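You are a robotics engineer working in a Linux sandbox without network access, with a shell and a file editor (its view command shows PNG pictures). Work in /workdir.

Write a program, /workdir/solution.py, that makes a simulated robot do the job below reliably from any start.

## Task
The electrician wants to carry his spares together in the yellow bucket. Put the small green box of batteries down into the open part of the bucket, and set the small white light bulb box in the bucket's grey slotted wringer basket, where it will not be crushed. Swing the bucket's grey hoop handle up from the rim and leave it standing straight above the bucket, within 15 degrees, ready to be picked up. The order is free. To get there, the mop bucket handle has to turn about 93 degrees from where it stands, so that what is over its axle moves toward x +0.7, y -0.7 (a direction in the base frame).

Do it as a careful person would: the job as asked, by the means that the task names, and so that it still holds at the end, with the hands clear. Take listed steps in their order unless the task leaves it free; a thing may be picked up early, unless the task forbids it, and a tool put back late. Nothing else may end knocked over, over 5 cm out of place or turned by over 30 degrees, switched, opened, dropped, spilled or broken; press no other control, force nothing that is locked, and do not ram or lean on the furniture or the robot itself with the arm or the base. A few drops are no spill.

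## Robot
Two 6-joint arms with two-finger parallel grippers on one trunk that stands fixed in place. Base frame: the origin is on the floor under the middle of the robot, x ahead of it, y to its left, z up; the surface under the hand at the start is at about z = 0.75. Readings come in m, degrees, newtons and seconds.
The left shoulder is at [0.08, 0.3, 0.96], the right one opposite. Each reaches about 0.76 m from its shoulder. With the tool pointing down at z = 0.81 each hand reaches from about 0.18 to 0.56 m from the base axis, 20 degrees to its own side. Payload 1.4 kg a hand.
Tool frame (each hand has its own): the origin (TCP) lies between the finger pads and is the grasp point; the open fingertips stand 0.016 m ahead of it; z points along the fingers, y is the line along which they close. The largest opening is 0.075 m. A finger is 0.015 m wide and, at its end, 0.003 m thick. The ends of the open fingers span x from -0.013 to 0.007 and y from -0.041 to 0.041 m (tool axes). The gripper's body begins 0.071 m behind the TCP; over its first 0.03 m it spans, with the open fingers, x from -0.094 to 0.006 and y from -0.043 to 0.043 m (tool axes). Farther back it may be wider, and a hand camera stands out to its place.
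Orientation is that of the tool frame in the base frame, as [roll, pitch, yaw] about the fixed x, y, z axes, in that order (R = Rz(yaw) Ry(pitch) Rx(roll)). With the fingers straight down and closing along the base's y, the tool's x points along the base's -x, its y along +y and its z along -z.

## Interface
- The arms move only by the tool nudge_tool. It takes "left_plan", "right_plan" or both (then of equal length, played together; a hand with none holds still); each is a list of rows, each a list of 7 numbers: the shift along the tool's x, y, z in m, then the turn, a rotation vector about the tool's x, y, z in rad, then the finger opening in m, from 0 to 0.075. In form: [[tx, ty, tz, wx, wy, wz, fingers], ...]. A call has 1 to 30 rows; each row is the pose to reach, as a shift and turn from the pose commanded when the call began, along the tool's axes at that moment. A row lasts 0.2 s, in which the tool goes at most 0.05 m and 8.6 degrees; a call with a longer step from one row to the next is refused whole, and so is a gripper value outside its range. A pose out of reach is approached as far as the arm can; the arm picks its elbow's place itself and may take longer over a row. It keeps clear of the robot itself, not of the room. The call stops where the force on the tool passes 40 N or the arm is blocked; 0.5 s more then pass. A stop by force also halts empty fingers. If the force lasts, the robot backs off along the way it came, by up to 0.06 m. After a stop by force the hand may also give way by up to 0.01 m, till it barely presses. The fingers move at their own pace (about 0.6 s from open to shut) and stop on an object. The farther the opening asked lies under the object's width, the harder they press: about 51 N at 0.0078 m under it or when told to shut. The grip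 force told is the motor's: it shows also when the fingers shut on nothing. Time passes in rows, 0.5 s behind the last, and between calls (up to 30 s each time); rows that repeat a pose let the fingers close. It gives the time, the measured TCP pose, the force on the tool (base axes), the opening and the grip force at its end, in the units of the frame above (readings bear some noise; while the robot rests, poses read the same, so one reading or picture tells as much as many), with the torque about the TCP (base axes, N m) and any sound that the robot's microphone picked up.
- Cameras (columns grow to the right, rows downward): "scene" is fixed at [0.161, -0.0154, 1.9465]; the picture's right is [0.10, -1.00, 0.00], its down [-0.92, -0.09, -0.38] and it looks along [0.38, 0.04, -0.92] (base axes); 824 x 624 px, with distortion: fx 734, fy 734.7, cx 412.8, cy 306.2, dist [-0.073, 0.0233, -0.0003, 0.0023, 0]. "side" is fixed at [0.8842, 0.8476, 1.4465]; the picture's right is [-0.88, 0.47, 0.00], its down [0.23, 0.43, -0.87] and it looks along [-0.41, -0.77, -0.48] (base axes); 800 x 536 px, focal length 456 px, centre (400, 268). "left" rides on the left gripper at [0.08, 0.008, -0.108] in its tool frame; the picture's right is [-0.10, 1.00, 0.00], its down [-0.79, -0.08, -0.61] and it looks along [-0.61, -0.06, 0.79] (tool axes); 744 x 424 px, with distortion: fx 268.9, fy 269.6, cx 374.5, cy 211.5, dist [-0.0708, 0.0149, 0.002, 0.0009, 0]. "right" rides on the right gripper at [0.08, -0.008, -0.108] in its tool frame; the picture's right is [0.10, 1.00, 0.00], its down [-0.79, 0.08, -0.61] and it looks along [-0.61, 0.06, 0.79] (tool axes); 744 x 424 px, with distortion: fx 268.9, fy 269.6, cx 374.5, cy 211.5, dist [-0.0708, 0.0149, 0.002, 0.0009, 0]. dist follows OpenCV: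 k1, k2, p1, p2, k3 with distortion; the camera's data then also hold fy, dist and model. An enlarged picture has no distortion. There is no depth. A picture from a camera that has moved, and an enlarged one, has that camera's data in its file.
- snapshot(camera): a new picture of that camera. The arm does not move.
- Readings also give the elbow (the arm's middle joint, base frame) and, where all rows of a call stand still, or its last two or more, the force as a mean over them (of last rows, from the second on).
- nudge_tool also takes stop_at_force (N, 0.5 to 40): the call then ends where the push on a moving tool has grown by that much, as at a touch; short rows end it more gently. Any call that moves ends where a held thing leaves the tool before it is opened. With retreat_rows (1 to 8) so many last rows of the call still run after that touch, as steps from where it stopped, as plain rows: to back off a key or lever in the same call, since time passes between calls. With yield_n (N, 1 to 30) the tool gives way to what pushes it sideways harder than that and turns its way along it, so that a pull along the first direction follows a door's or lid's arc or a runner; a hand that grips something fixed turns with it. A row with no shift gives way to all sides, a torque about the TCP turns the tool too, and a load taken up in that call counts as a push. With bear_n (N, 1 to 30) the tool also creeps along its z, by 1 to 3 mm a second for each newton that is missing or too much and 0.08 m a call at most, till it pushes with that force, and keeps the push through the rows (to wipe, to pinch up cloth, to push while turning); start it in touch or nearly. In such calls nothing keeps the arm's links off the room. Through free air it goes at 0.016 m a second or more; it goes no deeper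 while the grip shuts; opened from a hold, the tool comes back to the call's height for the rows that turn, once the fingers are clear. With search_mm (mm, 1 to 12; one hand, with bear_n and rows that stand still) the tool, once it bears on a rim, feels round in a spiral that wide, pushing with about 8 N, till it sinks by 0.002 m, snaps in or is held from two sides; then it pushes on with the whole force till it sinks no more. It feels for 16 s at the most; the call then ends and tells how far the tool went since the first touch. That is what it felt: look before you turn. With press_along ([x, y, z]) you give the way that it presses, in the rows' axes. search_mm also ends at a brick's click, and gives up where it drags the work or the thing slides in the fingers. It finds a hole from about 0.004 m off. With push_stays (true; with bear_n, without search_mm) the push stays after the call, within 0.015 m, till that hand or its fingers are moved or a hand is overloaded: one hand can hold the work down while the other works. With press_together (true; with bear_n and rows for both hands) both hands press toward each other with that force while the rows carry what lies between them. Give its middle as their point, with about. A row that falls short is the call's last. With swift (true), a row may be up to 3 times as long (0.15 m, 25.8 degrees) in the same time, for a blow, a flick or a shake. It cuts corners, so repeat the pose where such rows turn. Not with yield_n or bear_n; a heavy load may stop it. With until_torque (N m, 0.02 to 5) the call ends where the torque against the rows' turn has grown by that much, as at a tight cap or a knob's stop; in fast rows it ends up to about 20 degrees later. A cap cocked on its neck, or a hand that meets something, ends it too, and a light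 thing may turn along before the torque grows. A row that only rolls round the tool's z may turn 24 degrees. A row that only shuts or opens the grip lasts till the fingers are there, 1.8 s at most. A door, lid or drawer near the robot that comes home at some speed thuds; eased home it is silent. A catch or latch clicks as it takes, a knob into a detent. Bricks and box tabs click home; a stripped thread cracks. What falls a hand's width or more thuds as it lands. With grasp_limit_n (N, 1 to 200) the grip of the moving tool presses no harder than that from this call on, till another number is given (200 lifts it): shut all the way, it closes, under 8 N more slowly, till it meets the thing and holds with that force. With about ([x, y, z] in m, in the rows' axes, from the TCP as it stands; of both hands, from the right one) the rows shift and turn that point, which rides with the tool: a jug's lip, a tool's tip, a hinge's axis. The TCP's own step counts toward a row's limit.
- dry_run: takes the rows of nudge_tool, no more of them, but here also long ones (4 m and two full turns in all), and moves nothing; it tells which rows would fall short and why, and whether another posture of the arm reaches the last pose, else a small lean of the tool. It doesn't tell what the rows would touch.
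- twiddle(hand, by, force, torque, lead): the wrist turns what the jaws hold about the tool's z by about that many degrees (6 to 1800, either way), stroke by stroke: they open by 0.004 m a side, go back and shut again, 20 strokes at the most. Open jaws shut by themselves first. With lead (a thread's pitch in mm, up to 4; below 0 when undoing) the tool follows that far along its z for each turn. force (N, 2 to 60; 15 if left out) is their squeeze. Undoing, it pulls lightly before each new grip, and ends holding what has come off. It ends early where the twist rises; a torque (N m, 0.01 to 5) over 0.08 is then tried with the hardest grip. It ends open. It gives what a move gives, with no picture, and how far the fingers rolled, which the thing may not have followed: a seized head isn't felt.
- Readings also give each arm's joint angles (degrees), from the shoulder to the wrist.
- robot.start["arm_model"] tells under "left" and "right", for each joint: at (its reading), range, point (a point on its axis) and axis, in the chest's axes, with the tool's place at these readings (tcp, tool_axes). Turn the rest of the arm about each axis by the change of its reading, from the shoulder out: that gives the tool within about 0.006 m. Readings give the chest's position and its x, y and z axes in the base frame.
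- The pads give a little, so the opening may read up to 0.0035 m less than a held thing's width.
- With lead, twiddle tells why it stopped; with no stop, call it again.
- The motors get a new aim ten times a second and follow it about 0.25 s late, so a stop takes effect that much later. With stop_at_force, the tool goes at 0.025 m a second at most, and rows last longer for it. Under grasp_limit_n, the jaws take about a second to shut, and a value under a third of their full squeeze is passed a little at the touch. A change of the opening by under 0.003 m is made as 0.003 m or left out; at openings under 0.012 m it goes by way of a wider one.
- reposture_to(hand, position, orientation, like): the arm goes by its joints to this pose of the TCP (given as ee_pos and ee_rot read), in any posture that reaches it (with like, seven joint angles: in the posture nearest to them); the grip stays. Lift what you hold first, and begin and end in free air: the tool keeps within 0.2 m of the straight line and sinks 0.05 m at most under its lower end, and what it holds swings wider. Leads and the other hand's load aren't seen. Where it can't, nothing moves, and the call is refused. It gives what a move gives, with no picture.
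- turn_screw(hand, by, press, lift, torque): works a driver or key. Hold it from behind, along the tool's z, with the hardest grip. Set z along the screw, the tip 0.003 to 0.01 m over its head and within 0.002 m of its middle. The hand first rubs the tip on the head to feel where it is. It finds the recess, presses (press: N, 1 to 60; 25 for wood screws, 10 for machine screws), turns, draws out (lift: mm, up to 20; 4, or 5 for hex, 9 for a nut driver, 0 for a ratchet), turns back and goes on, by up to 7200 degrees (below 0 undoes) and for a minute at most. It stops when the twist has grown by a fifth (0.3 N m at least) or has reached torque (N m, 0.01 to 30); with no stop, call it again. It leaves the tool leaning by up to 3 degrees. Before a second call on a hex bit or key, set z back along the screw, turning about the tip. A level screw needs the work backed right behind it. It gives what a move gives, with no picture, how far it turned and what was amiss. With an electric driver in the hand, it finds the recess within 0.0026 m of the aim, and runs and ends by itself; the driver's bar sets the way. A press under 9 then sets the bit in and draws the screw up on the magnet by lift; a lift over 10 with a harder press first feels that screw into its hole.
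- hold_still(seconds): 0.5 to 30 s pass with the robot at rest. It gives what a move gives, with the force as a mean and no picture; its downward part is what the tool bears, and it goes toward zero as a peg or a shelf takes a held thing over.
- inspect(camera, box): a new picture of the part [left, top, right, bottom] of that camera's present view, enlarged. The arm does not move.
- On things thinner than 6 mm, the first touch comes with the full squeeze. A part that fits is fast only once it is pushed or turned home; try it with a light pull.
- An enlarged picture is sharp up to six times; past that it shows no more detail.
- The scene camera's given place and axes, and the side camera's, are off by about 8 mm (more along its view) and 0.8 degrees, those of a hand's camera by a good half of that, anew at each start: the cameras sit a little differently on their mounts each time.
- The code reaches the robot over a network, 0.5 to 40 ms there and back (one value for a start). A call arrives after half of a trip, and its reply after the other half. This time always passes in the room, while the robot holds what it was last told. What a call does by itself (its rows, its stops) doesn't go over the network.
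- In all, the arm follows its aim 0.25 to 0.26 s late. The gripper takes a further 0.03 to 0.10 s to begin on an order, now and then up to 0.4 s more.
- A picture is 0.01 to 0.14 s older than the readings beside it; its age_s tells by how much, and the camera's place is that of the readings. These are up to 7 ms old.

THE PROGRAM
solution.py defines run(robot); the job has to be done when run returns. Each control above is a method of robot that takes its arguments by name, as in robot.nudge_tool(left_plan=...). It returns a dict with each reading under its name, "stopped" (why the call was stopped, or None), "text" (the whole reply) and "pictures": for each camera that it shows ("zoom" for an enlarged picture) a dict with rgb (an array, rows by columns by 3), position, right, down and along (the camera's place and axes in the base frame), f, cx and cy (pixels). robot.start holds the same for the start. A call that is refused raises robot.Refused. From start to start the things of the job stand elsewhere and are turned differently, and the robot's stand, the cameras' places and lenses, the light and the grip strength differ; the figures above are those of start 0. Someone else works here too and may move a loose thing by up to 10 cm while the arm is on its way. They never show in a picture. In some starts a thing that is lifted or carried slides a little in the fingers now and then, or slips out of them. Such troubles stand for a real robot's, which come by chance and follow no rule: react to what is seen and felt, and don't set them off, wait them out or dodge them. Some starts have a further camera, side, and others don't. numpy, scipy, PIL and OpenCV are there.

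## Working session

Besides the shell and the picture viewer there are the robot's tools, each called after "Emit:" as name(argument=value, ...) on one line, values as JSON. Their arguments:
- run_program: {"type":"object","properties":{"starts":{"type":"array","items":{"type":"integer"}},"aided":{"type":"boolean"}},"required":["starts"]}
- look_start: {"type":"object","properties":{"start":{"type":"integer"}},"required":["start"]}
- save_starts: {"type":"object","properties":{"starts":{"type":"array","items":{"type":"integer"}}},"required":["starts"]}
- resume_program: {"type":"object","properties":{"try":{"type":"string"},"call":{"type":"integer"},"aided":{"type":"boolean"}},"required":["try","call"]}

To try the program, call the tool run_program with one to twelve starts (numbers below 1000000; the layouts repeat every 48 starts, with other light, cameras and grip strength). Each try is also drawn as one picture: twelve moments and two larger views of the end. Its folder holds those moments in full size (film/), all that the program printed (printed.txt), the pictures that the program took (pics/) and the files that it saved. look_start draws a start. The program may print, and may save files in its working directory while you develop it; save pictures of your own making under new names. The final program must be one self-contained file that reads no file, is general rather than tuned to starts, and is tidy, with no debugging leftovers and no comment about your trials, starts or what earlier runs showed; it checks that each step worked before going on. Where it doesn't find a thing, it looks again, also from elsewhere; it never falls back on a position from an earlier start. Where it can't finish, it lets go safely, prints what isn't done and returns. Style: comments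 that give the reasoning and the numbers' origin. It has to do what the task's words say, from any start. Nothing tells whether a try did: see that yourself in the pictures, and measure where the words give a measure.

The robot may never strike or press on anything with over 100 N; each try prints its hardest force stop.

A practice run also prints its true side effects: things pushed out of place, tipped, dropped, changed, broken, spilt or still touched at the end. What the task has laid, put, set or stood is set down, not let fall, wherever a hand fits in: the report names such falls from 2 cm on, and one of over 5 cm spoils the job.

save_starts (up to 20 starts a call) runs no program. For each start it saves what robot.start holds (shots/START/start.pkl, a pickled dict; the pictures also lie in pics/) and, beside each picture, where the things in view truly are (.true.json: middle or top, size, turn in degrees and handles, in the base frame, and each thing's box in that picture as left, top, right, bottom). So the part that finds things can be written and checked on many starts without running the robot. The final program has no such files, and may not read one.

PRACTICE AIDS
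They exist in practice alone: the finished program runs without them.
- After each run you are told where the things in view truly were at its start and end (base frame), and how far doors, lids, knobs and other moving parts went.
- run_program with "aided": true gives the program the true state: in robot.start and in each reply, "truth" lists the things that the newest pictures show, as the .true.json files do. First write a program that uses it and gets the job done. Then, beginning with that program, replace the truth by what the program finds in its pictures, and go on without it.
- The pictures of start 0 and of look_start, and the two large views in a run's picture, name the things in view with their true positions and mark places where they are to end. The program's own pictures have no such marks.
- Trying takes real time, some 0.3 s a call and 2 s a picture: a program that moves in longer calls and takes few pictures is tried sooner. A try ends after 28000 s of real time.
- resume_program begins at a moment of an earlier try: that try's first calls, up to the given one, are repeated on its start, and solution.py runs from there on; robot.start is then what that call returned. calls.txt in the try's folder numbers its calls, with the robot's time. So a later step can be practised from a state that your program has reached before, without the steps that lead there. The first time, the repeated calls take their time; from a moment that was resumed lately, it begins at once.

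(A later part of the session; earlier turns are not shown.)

```bash
cd /workdir/dev; cat src/f_plan.py
```

```text
# ---------------------------------------------------------------- planning

OVER_RIM = 1.07  # a height 0.03 m over the basket's rim, the highest thing about
OVER_ALL = OVER_RIM + 0.1  # with the TCP this high, a box in the hand passes over that rim


def blend(count, fine):
    """The matrix that interpolates count rows to a path with fine steps from each to the next."""
    at = np.linspace(0, count - 1, (count - 1) * fine + 1)
    return (1 - np.abs(at[:, None] - np.arange(count))).clip(0)


def optimised(guess, cost, fine=1, stiffness=0.0):
    """The rows of joints near guess for which the cost along their path, and its length, are least.

    cost gives one value for each pose of the path, whatever the other poses are.
    """
    scale = np.array([1.0, 1.5, 3, 3, 2, 4])  # degrees that move the hand about alike
    probes = np.vstack([np.zeros(6), 0.01 * np.diag(scale)])[:, None]
    between = blend(len(guess), fine)

    def value_and_slope(flat):
        x = flat.reshape(-1, 6)
        values = cost(between @ x * scale + probes) / fine
        strides = np.diff(x, axis=0)
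        pull = np.diff(np.pad(strides, ((1, 1), (0, 0))), axis=0)
        slope = between.T @ (values[1:] - values[0]).T / 0.01 - 2 * stiffness * pull
        return values[0].sum() + stiffness * (strides ** 2).sum(), slope.ravel()

    # Ten degrees of the elbow's range and four of the others' stay free for sag and friction.
    low, high = (LOW + [4, 4, 10, 4, 4, 4]) / scale, (HIGH - 4) / scale
    start = np.clip(guess / scale, low, high)
    bounds = np.stack([np.maximum(start - 9, low).ravel(), np.minimum(start + 9, high).ravel()], 1)
    found = minimize(value_and_slope, start.ravel(), jac=True, method="L-BFGS-B", bounds=bounds, options={"maxiter": 80})
    return found.x.reshape(-1, 6) * scale


def least(lengths):
    """The minimum, rounded off over a millimetre so that it has a slope everywhere."""
    lowest = lengths.min(-1)
    return lowest - 0.001 * np.log(np.exp((lowest[..., None] - lengths) / 0.001).sum(-1))


class Berth:
    """A place in the bucket's frame for the middle of a box's lower end, on a floor.

    At little cost the box may be off by give (x, y), and lean by that share of the angle at which it would topple.
    The fingers open by slack to let go.
    """

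    def __init__(self, spot, give, lean, slack, inside):
        self.spot, self.give, self.lean, self.slack, self.inside = np.array(spot), give, lean, slack, inside


IN_BASKET = Berth((BASKET, 0, BASKET_FLOOR), give=(0.01, 0.01), lean=0, slack=0.016, inside=False)
# The middle of the open part. The battery box comes down on its end, some 0.03 m from there: any nearer,
# the hand would meet the basket, or the fingers would brush the box on their way out.
IN_OPEN_PART = Berth((0.09, 0, BUCKET_FLOOR), give=(0.0075, 0.012), lean=0.58, slack=0.008, inside=True)


def descent(arm, berth, guess):
    """A path of joints near the tool poses guess that lowers the arm's box to a berth, and its least clearance.

    Arm and box keep as far from the bucket as they can.
    """
    side, scene, load = arm.side, arm.scene, arm.box.surface(arm.load)
    hand, into = np.vstack([hand_points(side, arm.width + berth.slack), load]), inverse(scene.bucket)
    heights = np.linspace(OVER_RIM, berth.spot[2], 5 * len(guess) - 4)
    upward = (guess[-1] @ arm.load)[2, :3]
    k = np.abs(upward).argmax()
    leans = np.sin(berth.lean * np.arctan(np.delete(arm.box.size, k) / arm.box.size[k]))

    def cost(q):
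        points = apply(into, body(q, side, hand))
        gap, lowest = least(bucket_gap(points, scene.hoop, berth.inside)), least(points[..., -len(load):, 2])
        total = ((0.03 - gap).clip(0) / 0.008) ** 3 + ((0.005 - gap).clip(0) / 0.001) ** 2 + ((lowest - heights) / 0.004) ** 2
        end = into @ forward(q[..., -1, :], side) @ arm.load
        foot = end[..., :2, 3] - np.sign(upward[k]) * arm.box.size[k] / 2 * end[..., :2, k]
        askew = (np.abs(np.delete(end[..., 2, :3], k, -1)) - leans).clip(0)
        total[..., -1] += 5 * (((foot - berth.spot[:2]) / berth.give) ** 2 + (askew / 0.05) ** 2).sum(-1)
        return total

    path = optimised(nearest(scene.bucket @ guess, side), cost, fine=5, stiffness=0.1)
    points = apply(into, body(blend(len(path), 10) @ path, side, hand))
    return path, bucket_gap(points, scene.hoop, berth.inside).min()


def nearest(tools, side):
    """The joints that come nearest to each of the tool poses, with 0.1 m of the hand's axes counted in."""
    return optimised(np.array([joints_for(tool, side) for tool in tools]),
                     lambda q: (((forward(q, side) - tools)[..., :3, :] * [10, 10, 10, 100]) ** 2).sum((-1, -2)))


def way_up(q, side, hand, scene, loaded):
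    """A path of joints that takes the tool from q high over its place, drawn in and leaned no more than need be.

    From under the bucket's overhanging lip it draws in first. A loaded hand rather leans than draws in,
    so as not to carry its box out over the table's edge.
    """
    tool, into = forward(q, side), inverse(scene.bucket)
    out = turn("z", heading(tool[:3, 3] - shoulder(side)))

    def joints(height, back, lean):
        place = shift(*tool[:2, 3], height) @ out @ shift(x=-back) @ turn("y", -lean) @ inverse(out)
        return joints_for(place @ pose(rotation=tool[:3, :3]), side)

    options = []
    for back, lean, first in product((-0.04, 0.0, 0.02, 0.06, 0.1, 0.14, 0.18), range(0, 61, 10), (False, True)):
        path = np.array([q] + [joints(tool[2, 3] + 0.06, back, 0)] * first + [joints(OVER_ALL, back, lean)])
        points = body(blend(len(path), 8 if first else 16) @ path, side, hand)
        gaps = np.minimum(bucket_gap(apply(into, points), scene.hoop), own_gap(points, side) + 0.008).min(1)
        detour = (500 * abs(back) if loaded else 100 * abs(back - 0.02)) + lean / 3 + 10 * first
        risk = max(0, 11 - leeway(path[1:]).min()) ** 2 + 3000 * (0.02 - gaps).clip(0).sum()
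        options.append((detour + risk, list(path[1:])))
    return cheapest(options)


def clear(q, side, hand, scene, gap):
    """Whether the arm keeps off the table and the robot, and by gap off the bucket, at all the rows of joints q."""
    points = body(q, side, hand)
    return (points[..., 2].min() > TABLE + 0.005 and own_gap(points, side).min() > 0.012
            and bucket_gap(apply(inverse(scene.bucket), points), scene.hoop).min() > gap)


def drawn_back(tool, up, back):
    return shift(z=up) @ tool @ shift(z=-back)


def first_feasible(options, side, scene, opening, gap=0.012):
    """Of the options (cost, tool poses), the cheapest poses that the arm reaches and that are clear; or None."""
    hand = hand_points(side, opening)
    for _, tools in sorted(options, key=lambda option: option[0]):
        q = np.array([joints_for(tool, side) for tool in tools])
        if leeway(q).min() > 5 and clear(q, side, hand, scene, gap):
            return tools
    return None


def view_of_box(at, side, scene):
    """A tool pose from which the hand's camera sees a box at pose at, beyond the fingertips; or None."""
    middle = at[:3, 3]
    options = [(abs(aside) + abs(tilt - 45) + 300 * far,
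                [pointing(middle, heading(middle - shoulder(side)) + aside, tilt) @ shift(z=-far)])
               for aside, tilt, far in product((0, -20, 20, -40, 40), range(5, 66, 10), (0.15, 0.25, 0.35, 0.45))]
    return (first_feasible(options, side, scene, OPEN, gap=0.03) or [None])[0]


def view_of_bucket(side, scene, aside, roll):
    """A tool pose from which the hand's camera looks into the bucket from about 0.35 m; or None."""
    middle = apply(scene.bucket, (0, 0, 1.0))
    options = [(tilt, [pointing(middle, heading(middle - shoulder(side)) + aside, tilt, roll) @ shift(0.017, 0, -0.238)])
               for tilt in range(40, 71, 5)]
    return (first_feasible(options, side, scene, OPEN) or [None])[0]


def grasp_of_box(box, at, side, scene, gap=0.012, firm=True):
    """Tool poses (before, around) to take a box at pose at by its near upper end; or None.

    The fingers square up a box that they take a little askew. If the hold need not be firm enough to carry
    it, they stay higher over the table, may come in as far askew as their opening lets them, and catch just a corner.
    """
    upright = np.abs(at[2, :3]).argmax()
    radial = heading(at[:3, 3] - shoulder(side))
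    holds, most = (box.holds, 15) if firm else ([*box.holds[1:], (0.005, 0.018), (0.005, 0.004)], 48)
    options = []
    for (across, along), sign in product(permutations({0, 1, 2} - {upright}), (1, -1)):
        way, width = heading(sign * at[:3, along]), box.size[across]
        end = standing((*at[:2, 3], way)) @ shift(-box.size[along] / 2, 0, at[2, 3] + box.size[upright] / 2)
        for (rank, (inset, depth)), skew in product(enumerate(holds), range(-most, most + 1, 3)):
            # The fingertips stand 0.018 m beyond the TCP: they pass that corner by bite, and enclose span of the box.
            sin, cos = np.sin(np.radians(abs(skew))), np.cos(np.radians(skew))
            bite = inset + 0.018 - width / 2 * sin
            span, aside = (width + bite * sin) / cos, abs(wrap(way + skew - radial))
            if bite < 0.008 or span > OPEN - 0.007 or aside > 100:
                continue
            place = apply(end @ turn("z", skew), (inset, np.sign(skew) * (width * cos - span) / 2, -depth))
            for tilt in box.tilts:
                tool = pointing(place, way + skew, tilt)
                cost = abs(tilt - box.tilt) / 8 + (skew / 10) ** 2 + 2 * rank + aside / 30
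                # Close to the shoulder there is no room behind the hand, so it comes from above.
                options += [(cost, [drawn_back(tool, 0.015, 0.07), tool]), (cost + 0.3, [drawn_back(tool, 0.06, 0.01), tool])]
    return first_feasible(options, side, scene, OPEN, gap)


def twist_of_box(box, at, side, scene):
    """Tool poses that catch a box at pose at and turn it on the table, its length toward the shoulder; or None.

    A box near the end of the arm's reach is also drawn nearer: by little and partly toward
    the bucket, since the table's edge may be close.
    """
    grasp = grasp_of_box(box, at, side, scene, firm=False)
    if grasp is None:
        return None
    middle = at[:3, 3]
    out, from_bucket = ((middle - place) * [1, 1, 0] for place in (shoulder(side), scene.bucket[:3, 3]))
    nearer = -unit(unit(out) + unit(from_bucket)) * np.clip(np.linalg.norm(out) - 0.705, 0, 0.03)
    aside = wrap(heading(grasp[1][:3, 2]) - heading(out))
    options = [(-share, grasp + [pose(middle + t * nearer) @ turn("z", -t * aside) @ pose(-middle) @ grasp[1]
                                 for t in np.linspace(0, share, 6)[1:]]) for share in (1.0, 0.7)]
    return first_feasible(options, side, scene, OPEN)


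def squared_up(at, tool):
    """The pose in the tool frame of a box that stood at pose at, once the shutting fingers have squared it up."""
    load = inverse(tool) @ at
    across = load[:3, np.abs(load[1, :3]).argmax()]
    load = nudged(np.r_[0, 0, 0, np.cross(across * np.sign(across[1]), (0, 1, 0))]) @ load
    load[1, 3] = 0
    return load


def standing_on_table(box, load, spot, side, scene):
    """The tool pose that stands a box, held at pose load, level on the table at spot, as the hand took it."""
    # Of the box's axes in the plane of the fingers, the one that points most nearly up with the tool at its usual tilt.
    up = pointing((0, 0, 0), 0, box.tilt)[2, :3] @ load[:3, :3]
    upright = np.abs(up).argmax()
    x, _, z = load[:3, upright] * np.sign(up[upright])
    tilt, radial = np.degrees(np.arctan2(-x, -z)), heading(spot - shoulder(side))
    options = []
    for aside, flatter in product((-10, -5, 0), range(-20, 21, 2)):
        tool = pointing((0, 0, 0), radial + side * aside, tilt + flatter)
        points = box.surface(tool @ load)
        tool = shift(*(spot[:2] - (tool @ load)[:2, 3]), TABLE - points[:, 2].min()) @ tool
        options.append((abs(flatter) + aside / 10, [tool]))
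    return (first_feasible(options, side, scene, OPEN) or cheapest(options))[0]


def turning_push(box, at, side, scene):
    """Tool poses (before, beside, way) that push a crosswise box at pose at round toward the line of reach; or None.

    One open finger reaches 0.012 m round the near corner of the box's nearer end, and pushes on that end with
    its pad, which grips where its back would slip. The arc is that of a box which slides on its four corners.
    """
    upright = np.abs(at[2, :3]).argmax()
    across, along = sorted({0, 1, 2} - {upright}, key=lambda k: box.size[k])
    radial = heading(at[:3, 3] - shoulder(side))
    askew = wrap(heading(at[:3, along]) - radial, 180)
    if abs(askew) < 45:
        return None
    sense = -np.sign(askew)
    frame, pivot = standing((*at[:2, 3], radial + askew)), shift(0.037, 0.065 * sense)
    touch = shift(-box.size[along] / 2, -sense * (box.size[across] / 2 - 0.012), at[2, 3] + box.size[upright] / 2)
    angles = sense * np.linspace(0, np.clip(abs(askew) - 40, 25, 40), 5)
    tips = np.array([frame @ touch @ shift(x=-0.014), *(frame @ pivot @ turn("z", angles) @ inverse(pivot) @ touch)])
    options = []
    # The hand is skew to the box's length, at most so far that the other finger stays clear of its side.
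    # It pushes as low as its camera can go over the table, and turns with the box as far as the arm lets it.
    for depth, tilt, skew, share in product((0.022, 0.016, 0.01), range(54, 71, 2), range(40, 71, 5), (1, 0.5, 0)):
        tools = [pointing(tip[:3, 3] - depth * UP, radial + askew + sense * skew + share * angle, tilt)
                 @ shift(0.008, -sense * OPEN / 2, -0.016) for tip, angle in zip(tips, [0, *angles])]
        options.append((abs(skew - 60) / 5 + 2 * (1 - share) + abs(tilt - 60) / 8 - 200 * depth,
                        [drawn_back(tools[0], 0.015, 0.06), *tools]))
    return first_feasible(options, side, scene, OPEN)


def way_into_basket(arm):
    """Tool poses in the bucket's frame that lower the arm's box straight down the basket's axis."""
    radial = heading(apply(arm.scene.bucket, IN_BASKET.spot) - shoulder(arm.side)) - arm.scene["bucket"][2]
    tool = pointing((0, 0, 0), radial, arm.box.tilt)
    points = arm.box.surface(tool @ arm.load)
    foot = np.r_[points[:, :2].mean(0), points[:, 2].min()]
    return np.array([pose((BASKET, 0, z) - foot) @ tool for z in np.linspace(OVER_RIM, BASKET_FLOOR, 7)])


# The way down the open part, for the left arm and a bucket turned to it: the TCP in the bucket's frame, and
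# azimuth, tilt and roll of the tool. It was found by maximising the clearance between the models above: the
# gripper's plate passes between basket and wall, then the hand turns in under the basket. It is refined in each run.
WAY_DOWN = np.array([pointing(row[:3], *row[3:]) for row in (
    (0.121, -0.005, 1.138, 222, 41, -47), (0.124, -0.003, 1.115, 222, 37, -48), (0.122, 0.000, 1.090, 220, 33, -50),
    (0.115, 0.004, 1.066, 216, 29, -54), (0.107, 0.009, 1.041, 211, 26, -60), (0.100, 0.016, 1.015, 204, 23, -67),
    (0.078, 0.036, 0.990, 190, 22, -79), (0.073, 0.046, 0.963, 173, 23, -96), (0.058, 0.049, 0.933, 160, 27, -113),
    (0.048, 0.057, 0.904, 144, 27, -152), (0.041, 0.059, 0.873, 138, 25, -167), (0.037, 0.055, 0.848, 137, 23, -170),
    (0.046, 0.032, 0.828, 141, 13, -173))])
OVER_LIP = (0.03, 0.025)  # so far up and back from a pinch of the lip, the fingertips are 0.02 m clear of it
PIVOT = -0.037  # x in the bucket's frame of the point about which it turns when it is dragged sideways by its open end


def working_place(place):
    """The place to which the bucket is swung so that the left arm can reach down its open part.

    That way is widest with the bucket's x 140 degrees from the line of reach, and at most 0.575 m away.
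    """
    pivot, middle = apply(standing(place), (PIVOT, 0, 0))[:2], place[:2]
    for _ in range(4):
        yaw = heading(middle - shoulder(1)[:2]) + 140
        ahead = turn("z", yaw)[:2, 0]
        far = np.linalg.norm(pivot - PIVOT * ahead - shoulder(1)[:2])
        middle = pivot + (np.clip(1.2 * (far - 0.575), 0, 0.05) - PIVOT) * ahead
    return np.r_[middle, place[2] + wrap(yaw - place[2])]


def turned_to_left_arm(place):
    """Whether the way down the open part is still about 6 mm wide with the bucket at this place."""
    reach = place[:2] - shoulder(1)[:2]
    return abs(wrap(place[2] - heading(reach) - 141)) < 7 and np.linalg.norm(reach) < 0.625


def at_place(place, goal, distance, angle):
    return np.linalg.norm((place - goal)[:2]) < distance and abs(wrap(place[2] - goal[2])) < angle


def swing_route(start, goal):
    """Poses of the bucket from one place to another. It slides mostly while it is turned out, with room ahead."""
    first, last = (apply(standing(place), (PIVOT, 0, 0)) for place in (start, goal))
    turned = goal[2] - start[2]
    return np.array([pose(first + (last - first) * (t ** 3 if turned > 0 else 1 - (1 - t) ** 3))
                     @ turn("z", start[2] + t * turned) @ shift(x=-PIVOT) for t in np.linspace(0, 1, 9)])


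def lip_pinch(route, side, hoop, height):
    """The tool pose in the bucket's frame that pinches the lip of the open end at a height, all along a route; or None."""
    options = []
    for normal, tilt in product(range(0, 41, 3), range(50, 79, 3)):
        # The fingers lie along the lip where it faces that way.
        a, b = LIP[:2] - 0.0035
        t = np.arctan(b / a * np.tan(np.radians(normal)))
        pinch = pointing((a * np.cos(t), b * np.sin(t), height), normal - 90, tilt)
        tools = np.concatenate([route @ pinch, drawn_back(route[[0, -1]] @ pinch, *OVER_LIP)])
        free = leeway(np.array([joints_for(tool, side) for tool in tools])).min()
        if free > 2 and bucket_gap(apply(pinch, hand_points(side, None)), hoop).min() > 0.008:
            options.append((3 * max(0, 12 - free) + abs(normal - 15) / 5 + abs(tilt - 60) / 2, pinch))
    return cheapest(options)


def along_hoop(scene, side, first, last, radius, opening=0.0):
    """Tool poses that lead the lower fingertip round the hoop's axle, at radius, from one angle to another.

    The fingers lie over and under the hoop's top, and point at the axle as far as the arm's reach lets them.
    """
    angles = np.linspace(first, last, int(abs(first - last) / 8) + 2)
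    tops = [apply(hoop_frame(angle), (0, radius, 0)) for angle in angles]
    options = [(steepest, [scene.bucket @ pointing(top, -90, np.clip(angle, steepest, 88), -90) @ shift(0, -opening / 2, -0.016)
                           for top, angle in zip(tops, angles)]) for steepest in range(60, 89, 4)]
    return cheapest((cost + 5 * max(0, 12 - min(leeway(joints_for(tool, side)) for tool in tools)), tools)
                    for cost, tools in options)
```

```bash
cd /workdir/dev; cat src/g_scene.py
```

```text
# ---------------------------------------------------------------- what the robot knows

class Trouble(Exception):
    """A step has not come out as it should."""


class Scene:
    """One Gaussian belief about each arm's joint offsets, the scene camera's error and the bucket's place.

    The hands lie degrees from where they are read because each joint's zero is off. Every picture of
    the bucket tells of these offsets too, so after a few views a hand finds it within 2 mm or so.
    """
    PARTS = {"left": slice(0, 6), "right": slice(6, 12), "scene": slice(12, 18), "bucket": slice(18, 21)}
    # What the offsets do not explain of a camera's pose: 1.5 mm and 0.3 degrees, anew in each picture.
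    VIEW_NOISE = np.diag([0.0015] * 3 + [0.005] * 3) ** 2

    def __init__(self):
        joints = [0.6, 0.6, 0.6, 2, 2, 2]  # degrees: some mm at the shoulder, and the task's 2 to 6 at the hand
        camera = [0.004, 0.004, 0.009, 0.007, 0.007, 0.007]  # the task's 8 mm and 0.8 degrees, shared among the axes
        self.mean, self.cov = np.zeros(21), np.diag(joints + joints + camera + [1, 1, 180]) ** 2
        self.hoop = HOOP_AT_REST

    def __getitem__(self, part):
        return self.mean[self.PARTS[part]].copy()

    @property
    def bucket(self):
        return standing(self["bucket"])

    def loosen(self, part, spread):
        self.cov[self.PARTS[part], self.PARTS[part]] += np.diag(spread) ** 2

    def expect_bucket(self, place, spread):
        k = self.PARTS["bucket"]
        self.mean[k], self.cov[k], self.cov[:, k] = place, 0, 0
        self.loosen("bucket", spread)

    def with_bucket_at(self, place):
        other = Scene()
        other.mean[self.PARTS["bucket"]] = place
        return other

    def fixed_picture(self, data):
        told = told_pose(data)
        return Picture(data, lambda x: told @ nudged(x[self.PARTS["scene"]]), fixed=True)

    def camera(self, picture):
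        return picture.camera(self.mean)

    def measure_bucket(self, picture):
        """Learns from a picture of the bucket, and tells whether it shows the bucket about as believed."""
        def view_of(x):
            return inverse(picture.camera(x) @ nudged(x[-6:])) @ standing(x[self.PARTS["bucket"]])

        # A true fit has 0.6 to 0.9 of its outline on edges, and a little less in a hand's poorest views.
        share, mean, cov = fit(bucket_shape(self.hoop), picture, view_of, np.r_[self.mean, np.zeros(6)],
                               block_diag(self.cov, self.VIEW_NOISE), wanted=0.6)
        if share < (0.55 if picture.fixed else 0.45):
            return False
        self.mean, self.cov = mean[:-6], cov[:-6, :-6]
        return True

    def hide_bucket(self, picture):
        faces, _ = bucket_shape(self.hoop).draw(picture, inverse(self.camera(picture)) @ self.bucket)
        picture.hidden[faces >= 0] = 1
        return picture


# ---------------------------------------------------------------- an arm

NO_FORCE = np.zeros(3)
CREEP = 0.002  # m a row for trimming a pose: a short quick move would set the shoulder swinging
PARKED = np.array([-25.0, -10, 90, 50, 90, 0])  # high, and turned out of the scene camera's view of the table


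def strides(path, side):
    """The length of each step of a path of joints. 170 degrees of the tool, or 300 of a joint, count as a metre."""
    tools = forward(path, side)
    cosine = ((tools[1:, :3, :3] * tools[:-1, :3, :3]).sum((1, 2)) - 1) / 2
    return np.maximum.reduce([np.linalg.norm(np.diff(tools[:, :3, 3], axis=0), axis=1),
                              np.degrees(np.arccos(cosine.clip(-1, 1))) / 170, np.abs(np.diff(path, axis=0)).max(1) / 300])


def paced(path, side, pace):
    """Rows along a path of joints at pace m a row. Three rows to start and to stop keep the soft joints from swinging."""
    fine = blend(len(path), 20) @ path
    along = np.r_[0, strides(fine, side).cumsum()]
    rows = np.arange(int(along[-1] / pace) + 4) + 0.5
    speed = np.minimum(3, np.minimum(rows, rows[::-1]))
    return np.stack([np.interp(speed.cumsum() / speed.sum() * along[-1], along, q) for q in fine.T], 1)


class Arm:
    """Moves one arm by its true joints, making up for its offsets, its friction and its sag."""
    # Both are measured from how far the joints stay behind their aims: moving freely, and bearing a known weight.
    FRICTION = np.array([0.23, 0.0, 0.42, 0.4, 0.38, 0.32])  # degrees
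    LOAD_FRICTION = np.array([0, 1.75, 0, 0, 0, 0])  # degrees more for each m by which the wrist stands out
    SOFTNESS = np.array([0.3, 0.3, 0.85, 3.3, 3.3, 3.3])  # degrees for each N m

    def __init__(self, robot, name, scene):
        self.robot, self.name, self.scene, self.side = robot, name, scene, 1 if name == "left" else -1
        self.mount = calibrated_mount(Picture(robot.start["pictures"][name]), self.side)
        self.opening = OPEN
        self.widths = None  # the range of openings in which the fingers hold what they have gripped
        self.box, self.load = None, None  # the box in the hand, and its pose in the tool frame
        self.force = self.exerted = NO_FORCE  # what the tool is to exert in the next move, and did in the last
        self.way_in = []  # joints by which the hand came into a narrow place, and by which it has to leave
        self.take(robot.start)
        self.aim, self.lead = self.read, np.zeros(6)
        self.adrift = False  # after a stop the robot sets its own aim, which is then only roughly known

    def take(self, reply):
        rotation = Rotation.from_euler("xyz", reply[f"{self.name}_ee_rot"], degrees=True).as_matrix()
        self.read = joints_for(pose(reply[f"{self.name}_ee_pos"], rotation), self.side)
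        self.width = reply[f"{self.name}_grip_width"]

    @property
    def joints(self):
        return self.read + self.scene[self.name]

    @property
    def tool(self):
        return forward(self.joints, self.side)

    @property
    def hand(self):
        """Points on the hand and on the box in it, in the tool frame."""
        return np.vstack([hand_points(self.side, self.width)] + ([self.box.surface(self.load)] if self.box else []))

    def look(self):
        """A picture from the hand. It also shows how a held box lies in the fingers now."""
        data = self.robot.snapshot(camera=self.name)["pictures"][self.name]
        read, part = self.read, Scene.PARTS[self.name]
        picture = Picture(data, lambda x: forward(read + x[part], self.side) @ self.mount)
        hide_hand(picture, self.mount, self.width)
        if self.box:
            self.load = self.box.in_hand(picture, self.mount, self.load)
            picture.hide(self.box.surface(inverse(self.mount) @ self.load, 0.002))
        return picture

    def send(self, aims, **options):
        """Plays rows of joint aims; raises Trouble if the arm is stopped or loses what it holds."""
        path = np.vstack([self.aim, aims])
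        # A row may be 0.05 m and 8.6 degrees, and a call may have 30 rows.
        aims = np.vstack([np.linspace(a, b, int(far / 0.047) + 2)[1:]
                          for a, b, far in zip(path, path[1:], strides(path, self.side))])
        for part in np.split(aims, range(30, len(aims), 30)):
            back = inverse(forward(self.aim, self.side))
            rows = [[*map(float, step_of(back @ tool)), float(self.opening)] for tool in forward(part, self.side)]
            reply = self.robot.nudge_tool(**{f"{self.name}_plan": rows}, **options)
            self.take(reply)
            self.aim, short = part[-1], "out of reach" in reply["text"]
            if reply["stopped"] or short:
                self.aim, self.lead, self.exerted, self.adrift = self.read, np.zeros(6), NO_FORCE, True
            if self.widths and not self.widths[0] < self.width < self.widths[1]:
                self.widths, self.box, self.force = None, None, NO_FORCE
                raise Trouble(f"the {self.name} hand lost its hold")
            if reply["stopped"] or short:
                raise Trouble(f"the {self.name} arm was stopped: {reply['stopped'] or 'out of reach'}")

    def follow(self, path, pace, free=True):
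        """Moves along a path of joints at pace m a row.

        The aims lead each joint by its friction, and by as much as it yields to the force on the tool.
        After a move through free air, the height that is missing corrects the force that bears the hand up.
        """
        rows, aims, before = paced(np.vstack([self.joints, path]), self.side, pace), [], self.joints
        for k, q in enumerate(rows):
            out = np.hypot(*(links(q, self.side)[1][:3, 3] - shoulder(self.side))[:2])
            friction = self.FRICTION + self.LOAD_FRICTION * max(out, 0.2)
            self.lead = np.clip(self.lead + 8 * (q - before), -friction, friction)
            places = forward(np.vstack([q, q + np.degrees(1e-4) * np.eye(6)]), self.side)[:, :3, 3]
            force = self.exerted + (self.force - self.exerted) * min(1, (k + 1) / 4)
            torques = (places[1:] - places[0]) / 1e-4 @ force
            aims.append(within_range(q - self.scene[self.name] + self.lead + self.SOFTNESS * torques))
            before = q
        self.exerted = self.force
        self.send(aims)
        if free:
            # The hand sinks by up to 8 mm for each N, so this makes up for about half of what is missing.
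            self.force = self.force + 70 * np.clip(places[0, 2] - self.tool[2, 3], -0.008, 0.008) * UP

    def line(self, *targets, pace=0.02, free=True):
        """Moves the tool straight to each of the poses in turn."""
        path, start = [], self.tool
        for target in targets:
            count, step = int(apart(start, target)[0] / 0.02) + 1, step_of(inverse(start) @ target)
            path += [joints_for(start @ nudged(step * (k + 1) / count), self.side) for k in range(count)]
            start = target
        self.follow(path, pace, free)

    def reach(self, target, within=0.004, pace=0.02):
        """Moves straight to a pose and trims what is left; tells by how much it is off in the end."""
        for speed in (pace, CREEP, CREEP):
            self.line(target, pace=speed)
            off = apart(self.tool, target)[0]
            if off < within or off > 0.015:  # so far off, the hand has met something
                break
        return off

    def back_off(self, steps):
        self.follow(self.way_in[::-1][:steps], 0.02, free=False)
        del self.way_in[-steps:]

    def withdraw(self):
        """Leaves a narrow place by the way it came."""
        while self.way_in:
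            self.back_off(5)

    def travel(self, tool):
        """Goes to a pose of the tool: directly if that is near and clear, else above all that stands on the table."""
        self.withdraw()
        ends = [self.joints, joints_for(tool, self.side)]
        direct = apart(self.tool, tool)[0] < 0.2 and clear(np.linspace(*ends, 12), self.side, self.hand, self.scene, 0.012)
        up, down = ([] if direct or forward(q, self.side)[2, 3] > OVER_ALL - 0.04
                    else way_up(q, self.side, self.hand, self.scene, bool(self.box)) for q in ends)
        self.follow(up + down[::-1] + ends[1:], 0.035 if self.box else 0.044)
        if self.adrift:
            self.restate_aim()

    def restate_aim(self):
        """Tells the robot its aim outright, as rows can only tell changes of it. The hand has to be in free air."""
        aim, self.adrift = forward(self.aim, self.side), False
        angles = Rotation.from_matrix(aim[:3, :3]).as_euler("xyz", degrees=True)
        self.take(self.robot.reposture_to(hand=self.name, position=aim[:3, 3].tolist(), orientation=angles.tolist(),
                                          like=np.insert(self.aim, 2, 0).tolist()))

    def park(self):
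        if np.abs(self.joints - PARKED).max() > 8:
            self.travel(forward(PARKED, self.side))

    def relax(self):
        """Aims at where the arm is, so that it does not spring away when it lets go of what has held it back."""
        self.lead = np.zeros(6)
        for _ in range(3):
            if np.abs(self.aim - self.read).max() > 1:
                self.send(np.linspace(self.aim, within_range(self.read), 4)[1:])

    def grip(self, force, narrowest, widest):
        """Shuts the fingers, and tells whether they hold a thing of the right width."""
        self.opening = 0.0
        self.send([self.aim], grasp_limit_n=force)
        if self.width >= widest:  # the gripper may start late, and still be on its way
            self.send([self.aim] * 3)
        self.widths = (narrowest, widest) if narrowest < self.width < widest else None
        return self.widths is not None

    def open(self, opening):
        self.widths, self.box, self.force = None, None, NO_FORCE
        if opening != self.opening:
            self.opening = min(opening, OPEN)
            self.send([self.aim])

    def let_go(self, opening, up, back):
        """Opens the fingers and draws them back. If that is cut short, the next travel begins with it."""
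        self.way_in = [joints_for(drawn_back(self.tool, up, back), self.side)]
        self.open(opening)
        self.withdraw()

    def set_down(self, tool, opening):
        """Lets go of the box where it is believed to touch down: after aiming 6 mm lower, with its weight given up."""
        self.force = NO_FORCE
        self.line(shift(z=-0.006) @ tool, pace=0.005, free=False)
        self.open(opening)
```

```bash
cd /workdir/dev; cat src/h_job.py; cat tail.py
```

```text
# ---------------------------------------------------------------- the job

FORK = 0.025  # an opening at which the hoop's band lies loosely between the fingers


class Job:
    """The steps of the job. Each may be begun again after a Trouble, from whatever state that has left."""

    def __init__(self, robot):
        self.robot, self.scene = robot, Scene()
        self.left, self.right = self.arms = [Arm(robot, name, self.scene) for name in ("left", "right")]
        self.home = None  # the bucket's place before it was swung
        self.seen = {}  # each box's pose when it was last seen on the table
        self.pinch_height = LIP[2] + 0.006  # of the TCP: the fingertips cover the lip, and stay 0.006 m over the lying hoop
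        self.hoop_radius = 0.1455  # of the fingertips on the lying hoop: midway between the lip and the band's edge

    # ------------------------------------------------------------ looking

    def overview(self):
        """A picture from the scene camera, with the arms marked as covering it."""
        picture = self.scene.fixed_picture(self.robot.snapshot(camera="scene")["pictures"]["scene"])
        for arm in self.arms:
            picture.hide(apply(inverse(self.scene.camera(picture)), body(arm.joints, arm.side, arm.hand)))
        return picture

    def pictures_from_above(self):
        """Yields pictures of the table: from the scene camera with the arms out of its way, then from the hands."""
        for arm in self.arms:
            arm.park()
        yield self.overview()
        for arm in self.arms:
            for swing in (0, 35):
                arm.travel(forward(np.array([swing, 0, 70, 65, 90, 0]), arm.side))
                yield arm.look()
            arm.park()

    def find_bucket(self):
        """Finds the bucket wherever it stands, and returns the picture that shows it."""
        scene = self.scene
        for picture in self.pictures_from_above():
            believed, guess = scene["bucket"], bucket_guess(picture, scene.camera(picture))
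            guess[2] = believed[2] + wrap(guess[2] - believed[2])
            for place in (guess, believed):
                scene.expect_bucket(place, (0.02, 0.02, 12))
                if scene.measure_bucket(picture):
                    return picture
        raise Trouble("the bucket is not to be seen")

    def glance(self, arm):
        """Measures the bucket from a hand, and tells whether it showed as believed.

        The joints' offsets change a little with posture and load, so the newest view is given more weight.
        """
        self.scene.loosen(arm.name, (0.08, 0.1, 0.1, 0.2, 0.2, 0.2))
        self.scene.loosen("bucket", (0.001, 0.001, 0.3))
        return self.scene.measure_bucket(arm.look())

    def confirm_bucket(self, arm):
        if not self.glance(arm):
            raise Trouble("the bucket is not where it was")

    def calibrate(self):
        """Shows each hand the bucket in postures that differ enough to tell its joints' offsets apart."""
        self.find_bucket()
        for arm, views in ((self.left, ((20, 0), (0, 0), (-22, -60))), (self.right, ((0, 0), (22, 60)))):
            for aside, roll in views:
                view = view_of_bucket(arm.side, self.scene, aside, roll)
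                if view is not None:
                    arm.travel(view)
                    self.confirm_bucket(arm)
            arm.park()

    def sighting(self, box, arm, picture, least=LIKE):
        """The pose at which a picture best shows the box on the table in the arm's reach, or None."""
        camera = self.scene.camera(self.scene.hide_bucket(picture))
        found = box.candidates(picture, camera, shoulder(arm.side), 0.85)
        if picture.fixed:
            found = self.enlarged(box, picture, [at[:3, 3] for _, at in found])
        return cheapest((-likeness, at) for likeness, at in found if likeness > least)

    def sightings(self, box, arm):
        """Yields poses at which the box seems to stand, looking again and from elsewhere for each."""
        for picture in self.pictures_from_above():
            at = self.sighting(box, arm, picture)
            if at is not None:
                yield at

    def enlarged(self, box, picture, places):
        """The box's likeliest poses in enlarged parts of the scene camera's picture, round four places at most."""
        found = []
        for _ in range(4):
            if not places or any(likeness > SURE for likeness, _ in found):
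                break
            middle = picture.project(apply(inverse(self.scene.camera(picture)), places[0]))
            low = np.clip(middle - [80, 60], 0, np.array(picture.size[::-1]) - [161, 121]).astype(int)
            reply = self.robot.inspect(camera="scene", box=[int(v) for v in (*low, *(low + [160, 120]))])
            zoom = self.scene.fixed_picture(reply["pictures"]["zoom"])
            found += box.candidates(zoom, self.scene.camera(zoom), places[0], 0.03)
            places = [place for place in places if np.linalg.norm(place - places[0]) > 0.03]
        return found

    def see_box(self, box, arm, believed):
        picture = self.scene.hide_bucket(arm.look())
        return box.close_up(picture, self.scene.camera(picture), believed)

    def find_box(self, box, arm):
        """The box's pose as the arm's camera sees it from near by: where it was seen last, or else anywhere."""
        arm.open(OPEN)
        last = [self.seen.pop(box)] if box in self.seen else []
        for guess in chain(last, islice(self.sightings(box, arm), 1), self.sightings(box, arm)):
            view = view_of_box(guess, arm.side, self.scene)
            if view is not None:
                arm.travel(view)
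                at = self.see_box(box, arm, guess)
                if at is not None:
                    self.seen[box] = at
                    return at
        raise Trouble(f"the {box.name} is not to be seen on the table")

    # ------------------------------------------------------------ the boxes

    def handle(self, box, arm, at, lift=True):
        """Lifts the box off the table if it can and may, or else turns it so that it can be taken."""
        def plan(at):
            ways = [(self.lift, grasp_of_box)] * lift + [(self.twist, twist_of_box), (self.push, turning_push)]
            inward = unit((shoulder(arm.side) - at[:3, 3]) * [1, 1, 0])
            # How far the box is may be judged 0.012 m too high, so it is not given up before that has been tried.
            for nearer, (act, planner) in product((0, 0.006, 0.012), ways):
                tools = planner(box, pose(nearer * inward) @ at, arm.side, self.scene)
                if tools is not None:
                    return act, tools
            raise Trouble(f"the {box.name} is out of reach")

        arm.travel(plan(at)[1][0])
        before, at = at, self.see_box(box, arm, at)
        if at is None or apart(before, at)[0] > 0.02:
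            return  # it has been moved meanwhile
        act, tools = plan(at)
        arm.reach(tools[0])
        arm.way_in = [arm.joints]
        act(box, arm, at, tools[1:])

    def lift(self, box, arm, at, tools):
        width = box.size[np.abs(tools[0][:3, 1] @ at[:3, :3]).argmax()]
        if arm.reach(tools[0], within=0.006, pace=0.012) < 0.012 and arm.grip(box.force, width - 0.008, width + 0.005):
            arm.box, arm.load, arm.force, arm.way_in = box, squared_up(at, arm.tool), box.weight * UP, []
            arm.line(drawn_back(arm.tool, 0.05, 0.01), pace=0.01)
        else:
            arm.let_go(OPEN, 0.03, 0.04)

    def twist(self, box, arm, at, tools):
        if (arm.reach(tools[0], within=0.006, pace=0.012) < 0.012
                and arm.grip(min(box.force, 12), box.size.min() - 0.008, OPEN - 0.005)):
            arm.line(*tools[1:], pace=0.012, free=False)
        arm.let_go(OPEN, 0.03, 0.04)

    def push(self, box, arm, at, tools):
        if arm.reach(tools[0], within=0.003, pace=0.012) < 0.012:
            # Pushed off its middle, the box slides at about a third of its weight.
            arm.force = arm.force + box.weight / 3 * unit((tools[-1] - tools[1])[:3, 3])
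            arm.line(*tools[1:], pace=0.006, free=False)
        arm.let_go(OPEN, 0.03, 0.04)

    def pick(self, box, arm):
        for _ in range(6):
            self.handle(box, arm, self.find_box(box, arm))
            if arm.box:
                return
        raise Trouble(f"the {box.name} could not be taken")

    def put_back(self, arm):
        """Stands the held box where it was taken, lying along the arm's reach, and lets go."""
        arm.look()
        tool = standing_on_table(arm.box, arm.load, self.seen[arm.box][:3, 3], arm.side, self.scene)
        arm.travel(shift(z=0.03) @ tool)
        arm.reach(shift(z=0.008) @ tool, pace=0.01)
        arm.set_down(tool, OPEN)
        arm.line(drawn_back(arm.tool, 0.015, 0.07))

    def line_up_battery(self):
        """Sees to it that the battery box can be taken also when the bucket has been swung toward it."""
        swung = self.scene.with_bucket_at(working_place(self.scene["bucket"]))
        for _ in range(5):
            at = self.find_box(BATTERY, self.left)
            if grasp_of_box(BATTERY, at, self.left.side, swung, gap=0.03):  # the swing ends 0.02 m off at the most
                return
            self.handle(BATTERY, self.left, at, lift=False)

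    def lower(self, arm, berth, guess):
        """Sets the held box down in the bucket by a way near the tool poses guess, and withdraws."""
        scene, box = self.scene, arm.box
        arm.travel(forward(nearest(scene.bucket @ guess[:1], arm.side)[0], arm.side))
        self.confirm_bucket(arm)
        path, clearance = descent(arm, berth, guess)
        if clearance < -0.003:  # the soft arm gives way by so much at 1 N or so
            raise Trouble(f"there is no room to lower the {box.name}")
        way = inverse(scene.bucket) @ forward(path, arm.side)
        for k, leg in enumerate(np.split(way, range(3, len(way), 2))):
            if k in (1, 2):  # while the camera still sees the rim
                self.glance(arm)
            tools = scene.bucket @ leg
            joints = [joints_for(tool, arm.side) for tool in tools]
            arm.follow(joints, 0.014)
            if apart(arm.tool, tools[-1])[0] > 0.005:
                arm.line(tools[-1], pace=CREEP)
            height = box.surface(arm.tool @ arm.load)[:, 2].min() - berth.spot[2]
            if apart(arm.tool, tools[-1])[0] > 0.012 and height > 0.015:
                raise Trouble(f"the hand is held up {height:.3f} m over the floor")
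            arm.way_in += joints
        at = box.settled(tools[-1] @ arm.load)
        arm.set_down(tools[-1], arm.width + berth.slack)
        arm.back_off(4)
        picture = arm.look()
        seen = box.close_up(picture, scene.camera(picture), at, berth.spot[2])
        arm.open(0.02)  # the way out is wider for narrow fingers
        arm.withdraw()
        if seen is None:  # in the bucket's shade it may not show, so the table has the last word
            if self.sighting(box, arm, next(self.pictures_from_above()), SURE) is not None:
                raise Trouble(f"the {box.name} is on the table, not in the bucket")

    def stow_bulb(self):
        arm = self.right
        if not arm.box:
            self.pick(BULB, arm)
        self.lower(arm, IN_BASKET, way_into_basket(arm))

    def stow_battery(self):
        arm = self.left
        self.right.park()
        if not turned_to_left_arm(self.scene["bucket"]):
            if arm.box:
                self.put_back(arm)
            self.line_up_battery()
            self.home = self.scene["bucket"] if self.home is None else self.home
            self.swing(working_place(self.scene["bucket"]), turned_to_left_arm)
        if not arm.box:
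            self.pick(BATTERY, arm)
        self.lower(arm, IN_OPEN_PART, WAY_DOWN)

    # ------------------------------------------------------------ the bucket

    def swing(self, goal, good):
        """Drags the bucket by the lip of its open end toward the place goal, until good(its place)."""
        arm, scene = self.left, self.scene
        for _ in range(3):
            if good(scene["bucket"]):
                return
            pinch = lip_pinch(swing_route(scene["bucket"], goal), arm.side, scene.hoop, self.pinch_height)
            if pinch is None:
                raise Trouble("the bucket's lip is out of reach")
            arm.open(0.055)
            arm.travel(drawn_back(scene.bucket @ pinch, 0.04, 0.04))
            self.confirm_bucket(arm)
            arm.reach(drawn_back(scene.bucket @ pinch, *OVER_LIP))
            try:
                if arm.reach(scene.bucket @ pinch, pace=0.012) < 0.01 and arm.grip(200, 0.007, 0.022):
                    self.drag(pinch, goal)
                elif not arm.opening:  # the fingers have shut on nothing, or on the hoop as well
                    self.pinch_height += 0.004 * np.sign(arm.width - 0.015)
            finally:
                arm.relax()
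                arm.let_go(0.055, 0.04, 0.025)
            scene.loosen("bucket", (0.01, 0.01, 4))
            if not scene.measure_bucket(self.overview()):
                self.find_bucket()
        if not good(scene["bucket"]):
            raise Trouble("the bucket does not follow the hand")

    def drag(self, pinch, goal):
        """Leads the pinched lip along the route leg by leg, and ahead of it by what the bucket is seen to trail."""
        arm, scene = self.left, self.scene
        route, hold, ahead = swing_route(scene["bucket"], goal), pinch, np.zeros(3)
        most = np.array([0.025, 0.025, 8])  # the soft arm and pads give by up to twice as much under the bucket's drag
        for leg in (route[1:4], route[4:6], route[6:8], route[8:], route[8:], route[8:]):
            arm.line(*(leg @ standing(ahead) @ pinch), pace=0.014, free=False)
            led = place_of(arm.tool @ inverse(hold) @ shift(z=LIP[2]))
            scene.expect_bucket((*led[:2], goal[2] + wrap(led[2] - goal[2])), (0.02, 0.02, 8))
            if scene.measure_bucket(self.overview()):
                if at_place(scene["bucket"], goal, 0.01, 3):
                    break
                hold, trail = inverse(scene.bucket) @ arm.tool, place_of(inverse(scene.bucket) @ leg[-1])
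                ahead = np.clip(ahead + np.clip(trail, -most, most), -2 * most, 2 * most)

    def swing_back(self):
        """Turns the bucket back, and stops a finger's width nearer to the robot so as not to shove what lies behind it."""
        if self.home is not None:
            goal = self.home - np.r_[0.014 * unit(self.home[:2]), 0]
            # The task lets things end 0.05 m and 30 degrees from where they stood.
            self.swing(goal, lambda place: at_place(place, self.home, 0.03, 10))

    # ------------------------------------------------------------ the hoop

    def survey(self):
        """Finds the bucket anew, and the angle of its hoop."""
        picture = self.find_bucket()
        angle = hoop_angle(picture, inverse(self.scene.camera(picture)) @ self.scene.bucket)
        self.scene.hoop = HOOP_AT_REST if angle > 65 else angle

    def lift_hoop(self):
        """Lifts the lying hoop by a third of its way, and leaves it resting on the lower fingertip."""
        arm, scene = self.left, self.scene

        def arc(first, last):
            return along_hoop(scene, arm.side, first, last, self.hoop_radius)

        arm.open(0.04)
        arm.travel(arc(HOOP_AT_REST, 80)[0] @ shift(z=-0.06))
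        self.confirm_bucket(arm)
        arm.reach(arc(HOOP_AT_REST, 80)[0] @ shift(z=-0.02))
        self.glance(arm)
        arm.way_in = [arm.joints]
        arm.reach(arc(HOOP_AT_REST, 80)[0], within=0.0025, pace=0.008)
        # The band lies under the lip and stands out by 0.012 m only, so the fingertips take just its edge.
        if not arm.grip(15, 0.003, 0.02):
            self.hoop_radius -= 0.003
            arm.open(0.04)
            raise Trouble("the fingertips missed the hoop")
        arm.line(*arc(HOOP_AT_REST, 80), pace=0.008, free=False)
        if apart(arm.tool, arc(80, 80)[0])[0] > 0.02:
            arm.line(arc(HOOP_AT_REST, 80)[0], pace=0.008, free=False)
            self.hoop_radius += 0.003
            arm.open(0.04)
            raise Trouble("the upper finger is caught under the lip")
        arm.way_in = []
        arm.line(*arc(80, 58), pace=0.01, free=False)
        arm.open(FORK)

    def push_hoop(self):
        """Pushes the hoop upright with one fingertip: a hold on the band would twist it and drag the bucket."""
        arm, scene = self.left, self.scene

        def arc(first):
            # The fingertip meets the middle of the band. It stops 3 degrees short, which is the band's own thickness.
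            return along_hoop(scene, arm.side, first, 3, HOOP[1] - 0.001, FORK)

        if scene.hoop > 65:
            self.lift_hoop()
            first = 62
        else:
            first = scene.hoop + 10
            arm.open(FORK)
            arm.travel(arc(first)[0] @ shift(z=-0.05))
        arm.line(*arc(first), pace=0.008, free=False)
        scene.hoop = 0
        arm.open(2 * FORK)  # this frees the band also if the fingertip has slipped under it
        arm.line(scene.bucket @ shift(0, 0.07, -0.01) @ inverse(scene.bucket) @ arm.tool, pace=0.012)

    def raise_hoop(self):
        # The task allows 15 degrees, and the scene camera tells the angle within 3.
        if self.scene.hoop > 10:
            self.push_hoop()
            self.survey()
        if abs(self.scene.hoop) > 10:
            raise Trouble(f"the hoop stands {self.scene.hoop:.0f} degrees from upright")

    # ------------------------------------------------------------ the whole

    def attempt(self, what, step, tries):
        """Tries a step until it works, and tells whether it did. The hands are empty afterwards."""
        for k in range(tries):
            try:
                if k:
                    self.survey()
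                step()
                return True
            except (Trouble, self.robot.Refused) as trouble:
                print(f"Trouble with {what}: {trouble}.")
        for arm in self.arms:
            if arm.box:
                try:
                    self.put_back(arm)
                except (Trouble, self.robot.Refused):
                    arm.open(OPEN)
        print(f"Not done: {what}.")
        return False

    def park(self):
        for arm in self.arms:
            arm.park()


def run(robot):
    job = Job(robot)
    if not job.attempt("finding the bucket, and so the whole job", job.calibrate, 3):
        return
    # The hoop comes last, since it stands in the way of the hands once it is up.
    done = [job.attempt("setting the bulb box in the basket", job.stow_bulb, 7),
            job.attempt("putting the battery box in the bucket", job.stow_battery, 8),
            job.attempt("turning the bucket back", job.swing_back, 2),
            job.attempt("raising the hoop", job.raise_hoop, 4),
            job.attempt("taking the hands away", job.park, 2)]
    if all(done):
        print("Done: both boxes are in the bucket and its hoop stands upright.")


# ================================================================ practice only: logging
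import faulthandler, sys, time, pickle, functools
faulthandler.dump_traceback_later(LIMIT, exit=True, file=sys.__stderr__)
np.set_printoptions(suppress=True, linewidth=250, precision=4)
_L = dict(t=0.0, n=0, depth=0, truth={}, log=[], job=None, share=0, t0=time.time())
_print, _file = print, []
def _p(*a):
    if not _file: _file.append(open('trace.txt', 'w'))
    _print('%6.1f #%-3d' % (_L['t'], _L['n']) + ' ' * _L['depth'], *a, flush=True, file=_file[0])
def print(*a): _p('PRINT', *a); _print('%.0f s:' % _L['t'], *a, flush=True)
def _truth(r):
    for x in r.get('truth') or []:
        if not ('top' in x and x['name'] == 'mop bucket'): _L['truth'][x['name']] = x
class _Proxy:
    def __init__(s, robot): s.r, s.start, s.Refused = robot, robot.start, robot.Refused; _truth(robot.start)
    def __getattr__(s, name):
        def call(**k):
            r = getattr(s.r, name)(**k); _L['n'] += 1; _L['t'] = r.get('t', _L['t']); _L['truth'] = _L['truth'] if name == 'nudge_tool' else {}; _truth(r); _L['last'] = r
            j = _L['job']
            _L['log'].append(dict(n=_L['n'], name=name, args=k, reply={a: b for a, b in r.items() if a != 'pictures'}, pics={a: {c: d for c, d in b.items() if c != 'rgb'} for a, b in (r.get('pictures') or {}).items()},
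                             mean=j and j.scene.mean.copy(), cov=j and j.scene.cov.copy(), hoop=j and j.scene.hoop, arms=j and {a.name: dict(read=a.read, aim=a.aim, lead=a.lead, width=a.width, mount=a.mount, load=a.load, box=a.box and a.box.name) for a in j.arms}))
            extra = [l for l in r.get('text', '').split('\n') if l and not l.startswith(('t:', 'left_', 'right_', 'chest', 'truth', 'left joints', 'right joints'))] if name == 'nudge_tool' else []
            if extra: _p('   !!', ' | '.join(extra)[:300])
            return r
        return call
def _at(at): return None if at is None else '%s yaw %.1f up %s' % (at[:3, 3], heading(at[:3, 0]), at[2, :3].round(2))
def _tb(box):
    t = _L['truth'].get(box.name); return t and (t['centre'], t['yaw'], t['tilt'])
def _wrap(cls, name, before=None, after=None):
    f = getattr(cls, name)
    @functools.wraps(f)
    def g(*a, **k):
        if before: _p(name, before(*a, **k)); _L['depth'] += 1
        try: r = f(*a, **k)
        finally:
            if before: _L['depth'] -= 1
        if after: _p(name, after(r, *a, **k))
        return r
    setattr(cls, name, g)
def _err(arm, T):
    r = _L['last']; return '%s err %s %.1fdeg sag %s q %s F %s w %.4f' % (arm.name[0], ((arm.tool - T)[:3, 3] * 1e3).round(1), apart(arm.tool, T)[1], ((forward(arm.aim, arm.side) - forward(arm.read, arm.side))[:3, 3] * 1e3).round(), arm.joints.round(), r.get(arm.name + '_wrist_force'), arm.width) + ' f %s' % arm.force.round(1)
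_fit = fit
def fit(*a, **k):
    r = _fit(*a, **k); _L['share'] = r[0]; return r
_descent, _hoop_angle = descent, hoop_angle
def descent(*a):
    r = _descent(*a); A = a[0]; _p('descent clearance %.4f' % r[1], 'end', _at(inverse(A.scene.bucket) @ forward(r[0][-1], A.side) @ A.load)); return r
def hoop_angle(*a):
    r = _hoop_angle(*a); _p('HOOP seen', r, 'true', (_L['truth'].get('mop bucket handle') or {}).get('now')); return r
for _n in 'calibrate find_bucket pick put_back line_up_battery lower stow_bulb stow_battery swing_back raise_hoop lift_hoop'.split(): _wrap(Job, _n, lambda *a, **k: '')
_wrap(Job, 'swing', lambda s, goal, good: '%s -> %s' % (s.scene['bucket'], goal))
_wrap(Job, 'drag', lambda s, pinch, goal: _at(pinch))
_wrap(Job, 'handle', lambda s, b, a, at, **k: b.name, lambda r, s, b, a, at, **k: 'load %s' % (_at(a.load) if a.box else ''))
for _n in ('lift', 'twist', 'push'): _wrap(Job, _n, lambda s, b, a, at, tools: 'R %.3f askew %.0f tool %s az %.0f tilt %.0f' % (np.linalg.norm((at[:3, 3] - shoulder(a.side))[:2]), wrap(heading(at[:3, 0]) - heading(at[:3, 3] - shoulder(a.side)), 180), tools[0][:3, 3], heading(tools[0][:3, 2]), np.degrees(np.arccos(-tools[0][2, 2]))))
_wrap(Job, 'enlarged', None, lambda r, s, b, p, at: '%d: %s true %s' % (len(at), [(round(float(l), 2), x[:3, 3].round(3).tolist()) for l, x in sorted(r, key=lambda i: -i[0])[:3]], _tb(b)))
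_wrap(Box, 'close_up', None, lambda r, s, p, c, b, *a: '%s like %.2f believed %s like %.2f true %s' % (_at(r), -1 if r is None else s.likeness(p, (inverse(c) @ r)[None], 2.0)[0], b[:3, 3], s.likeness(p, (inverse(c) @ b)[None], 2.0)[0], _tb(s)))
_wrap(Job, 'push_hoop', lambda s: '')
_wrap(Job, 'attempt', lambda s, w, *a: w, lambda r, s, w, *a: '%s %s cpu %.0f' % (w, r, time.process_time()))
_wrap(Box, 'in_hand', None, lambda r, s, p, m, b: 'step %s like %.2f true %s' % (step_of(r @ inverse(b)), s.likeness(p, (inverse(m) @ r)[None], 2.0)[0], _tb(s)))
def _tk():
    t = _L['truth'].get('mop bucket'); return t and (t['centre'][:2], wrap(t['yaw'] + 180), t['tilt'], (_L['truth'].get('mop bucket handle') or {}).get('now'))
_wrap(Scene, 'measure_bucket', None, lambda r, s, p: '%s %.2f %s true %s L %s R %s' % (r, _L['share'], s['bucket'], _tk(), s['left'].round(1), s['right'].round(1)))
_wrap(Arm, 'follow', None, lambda r, s, path, *a, **k: _err(s, forward(path[-1], s.side)))
_wrap(Arm, 'relax', None, lambda r, s, *a: _err(s, forward(s.aim + s.scene[s.name], s.side)))
_wrap(Arm, 'grip', None, lambda r, s, *a: '%s %s w %.4f' % (a, r, s.width))
_wrap(Arm, 'open', None, lambda r, s, w: '%.3f' % w)
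_init, _run = Job.__init__, run
def _i(s, robot): _init(s, robot); _L['job'] = s
Job.__init__ = _i
def run(robot):
    try: _run(_Proxy(robot))
    finally:
        pickle.dump(_L['log'], open('log.pkl', 'wb')); print('real time %.0f s, cpu %.0f s' % (time.time() - _L['t0'], time.process_time())); faulthandler.cancel_dump_traceback_later()
```

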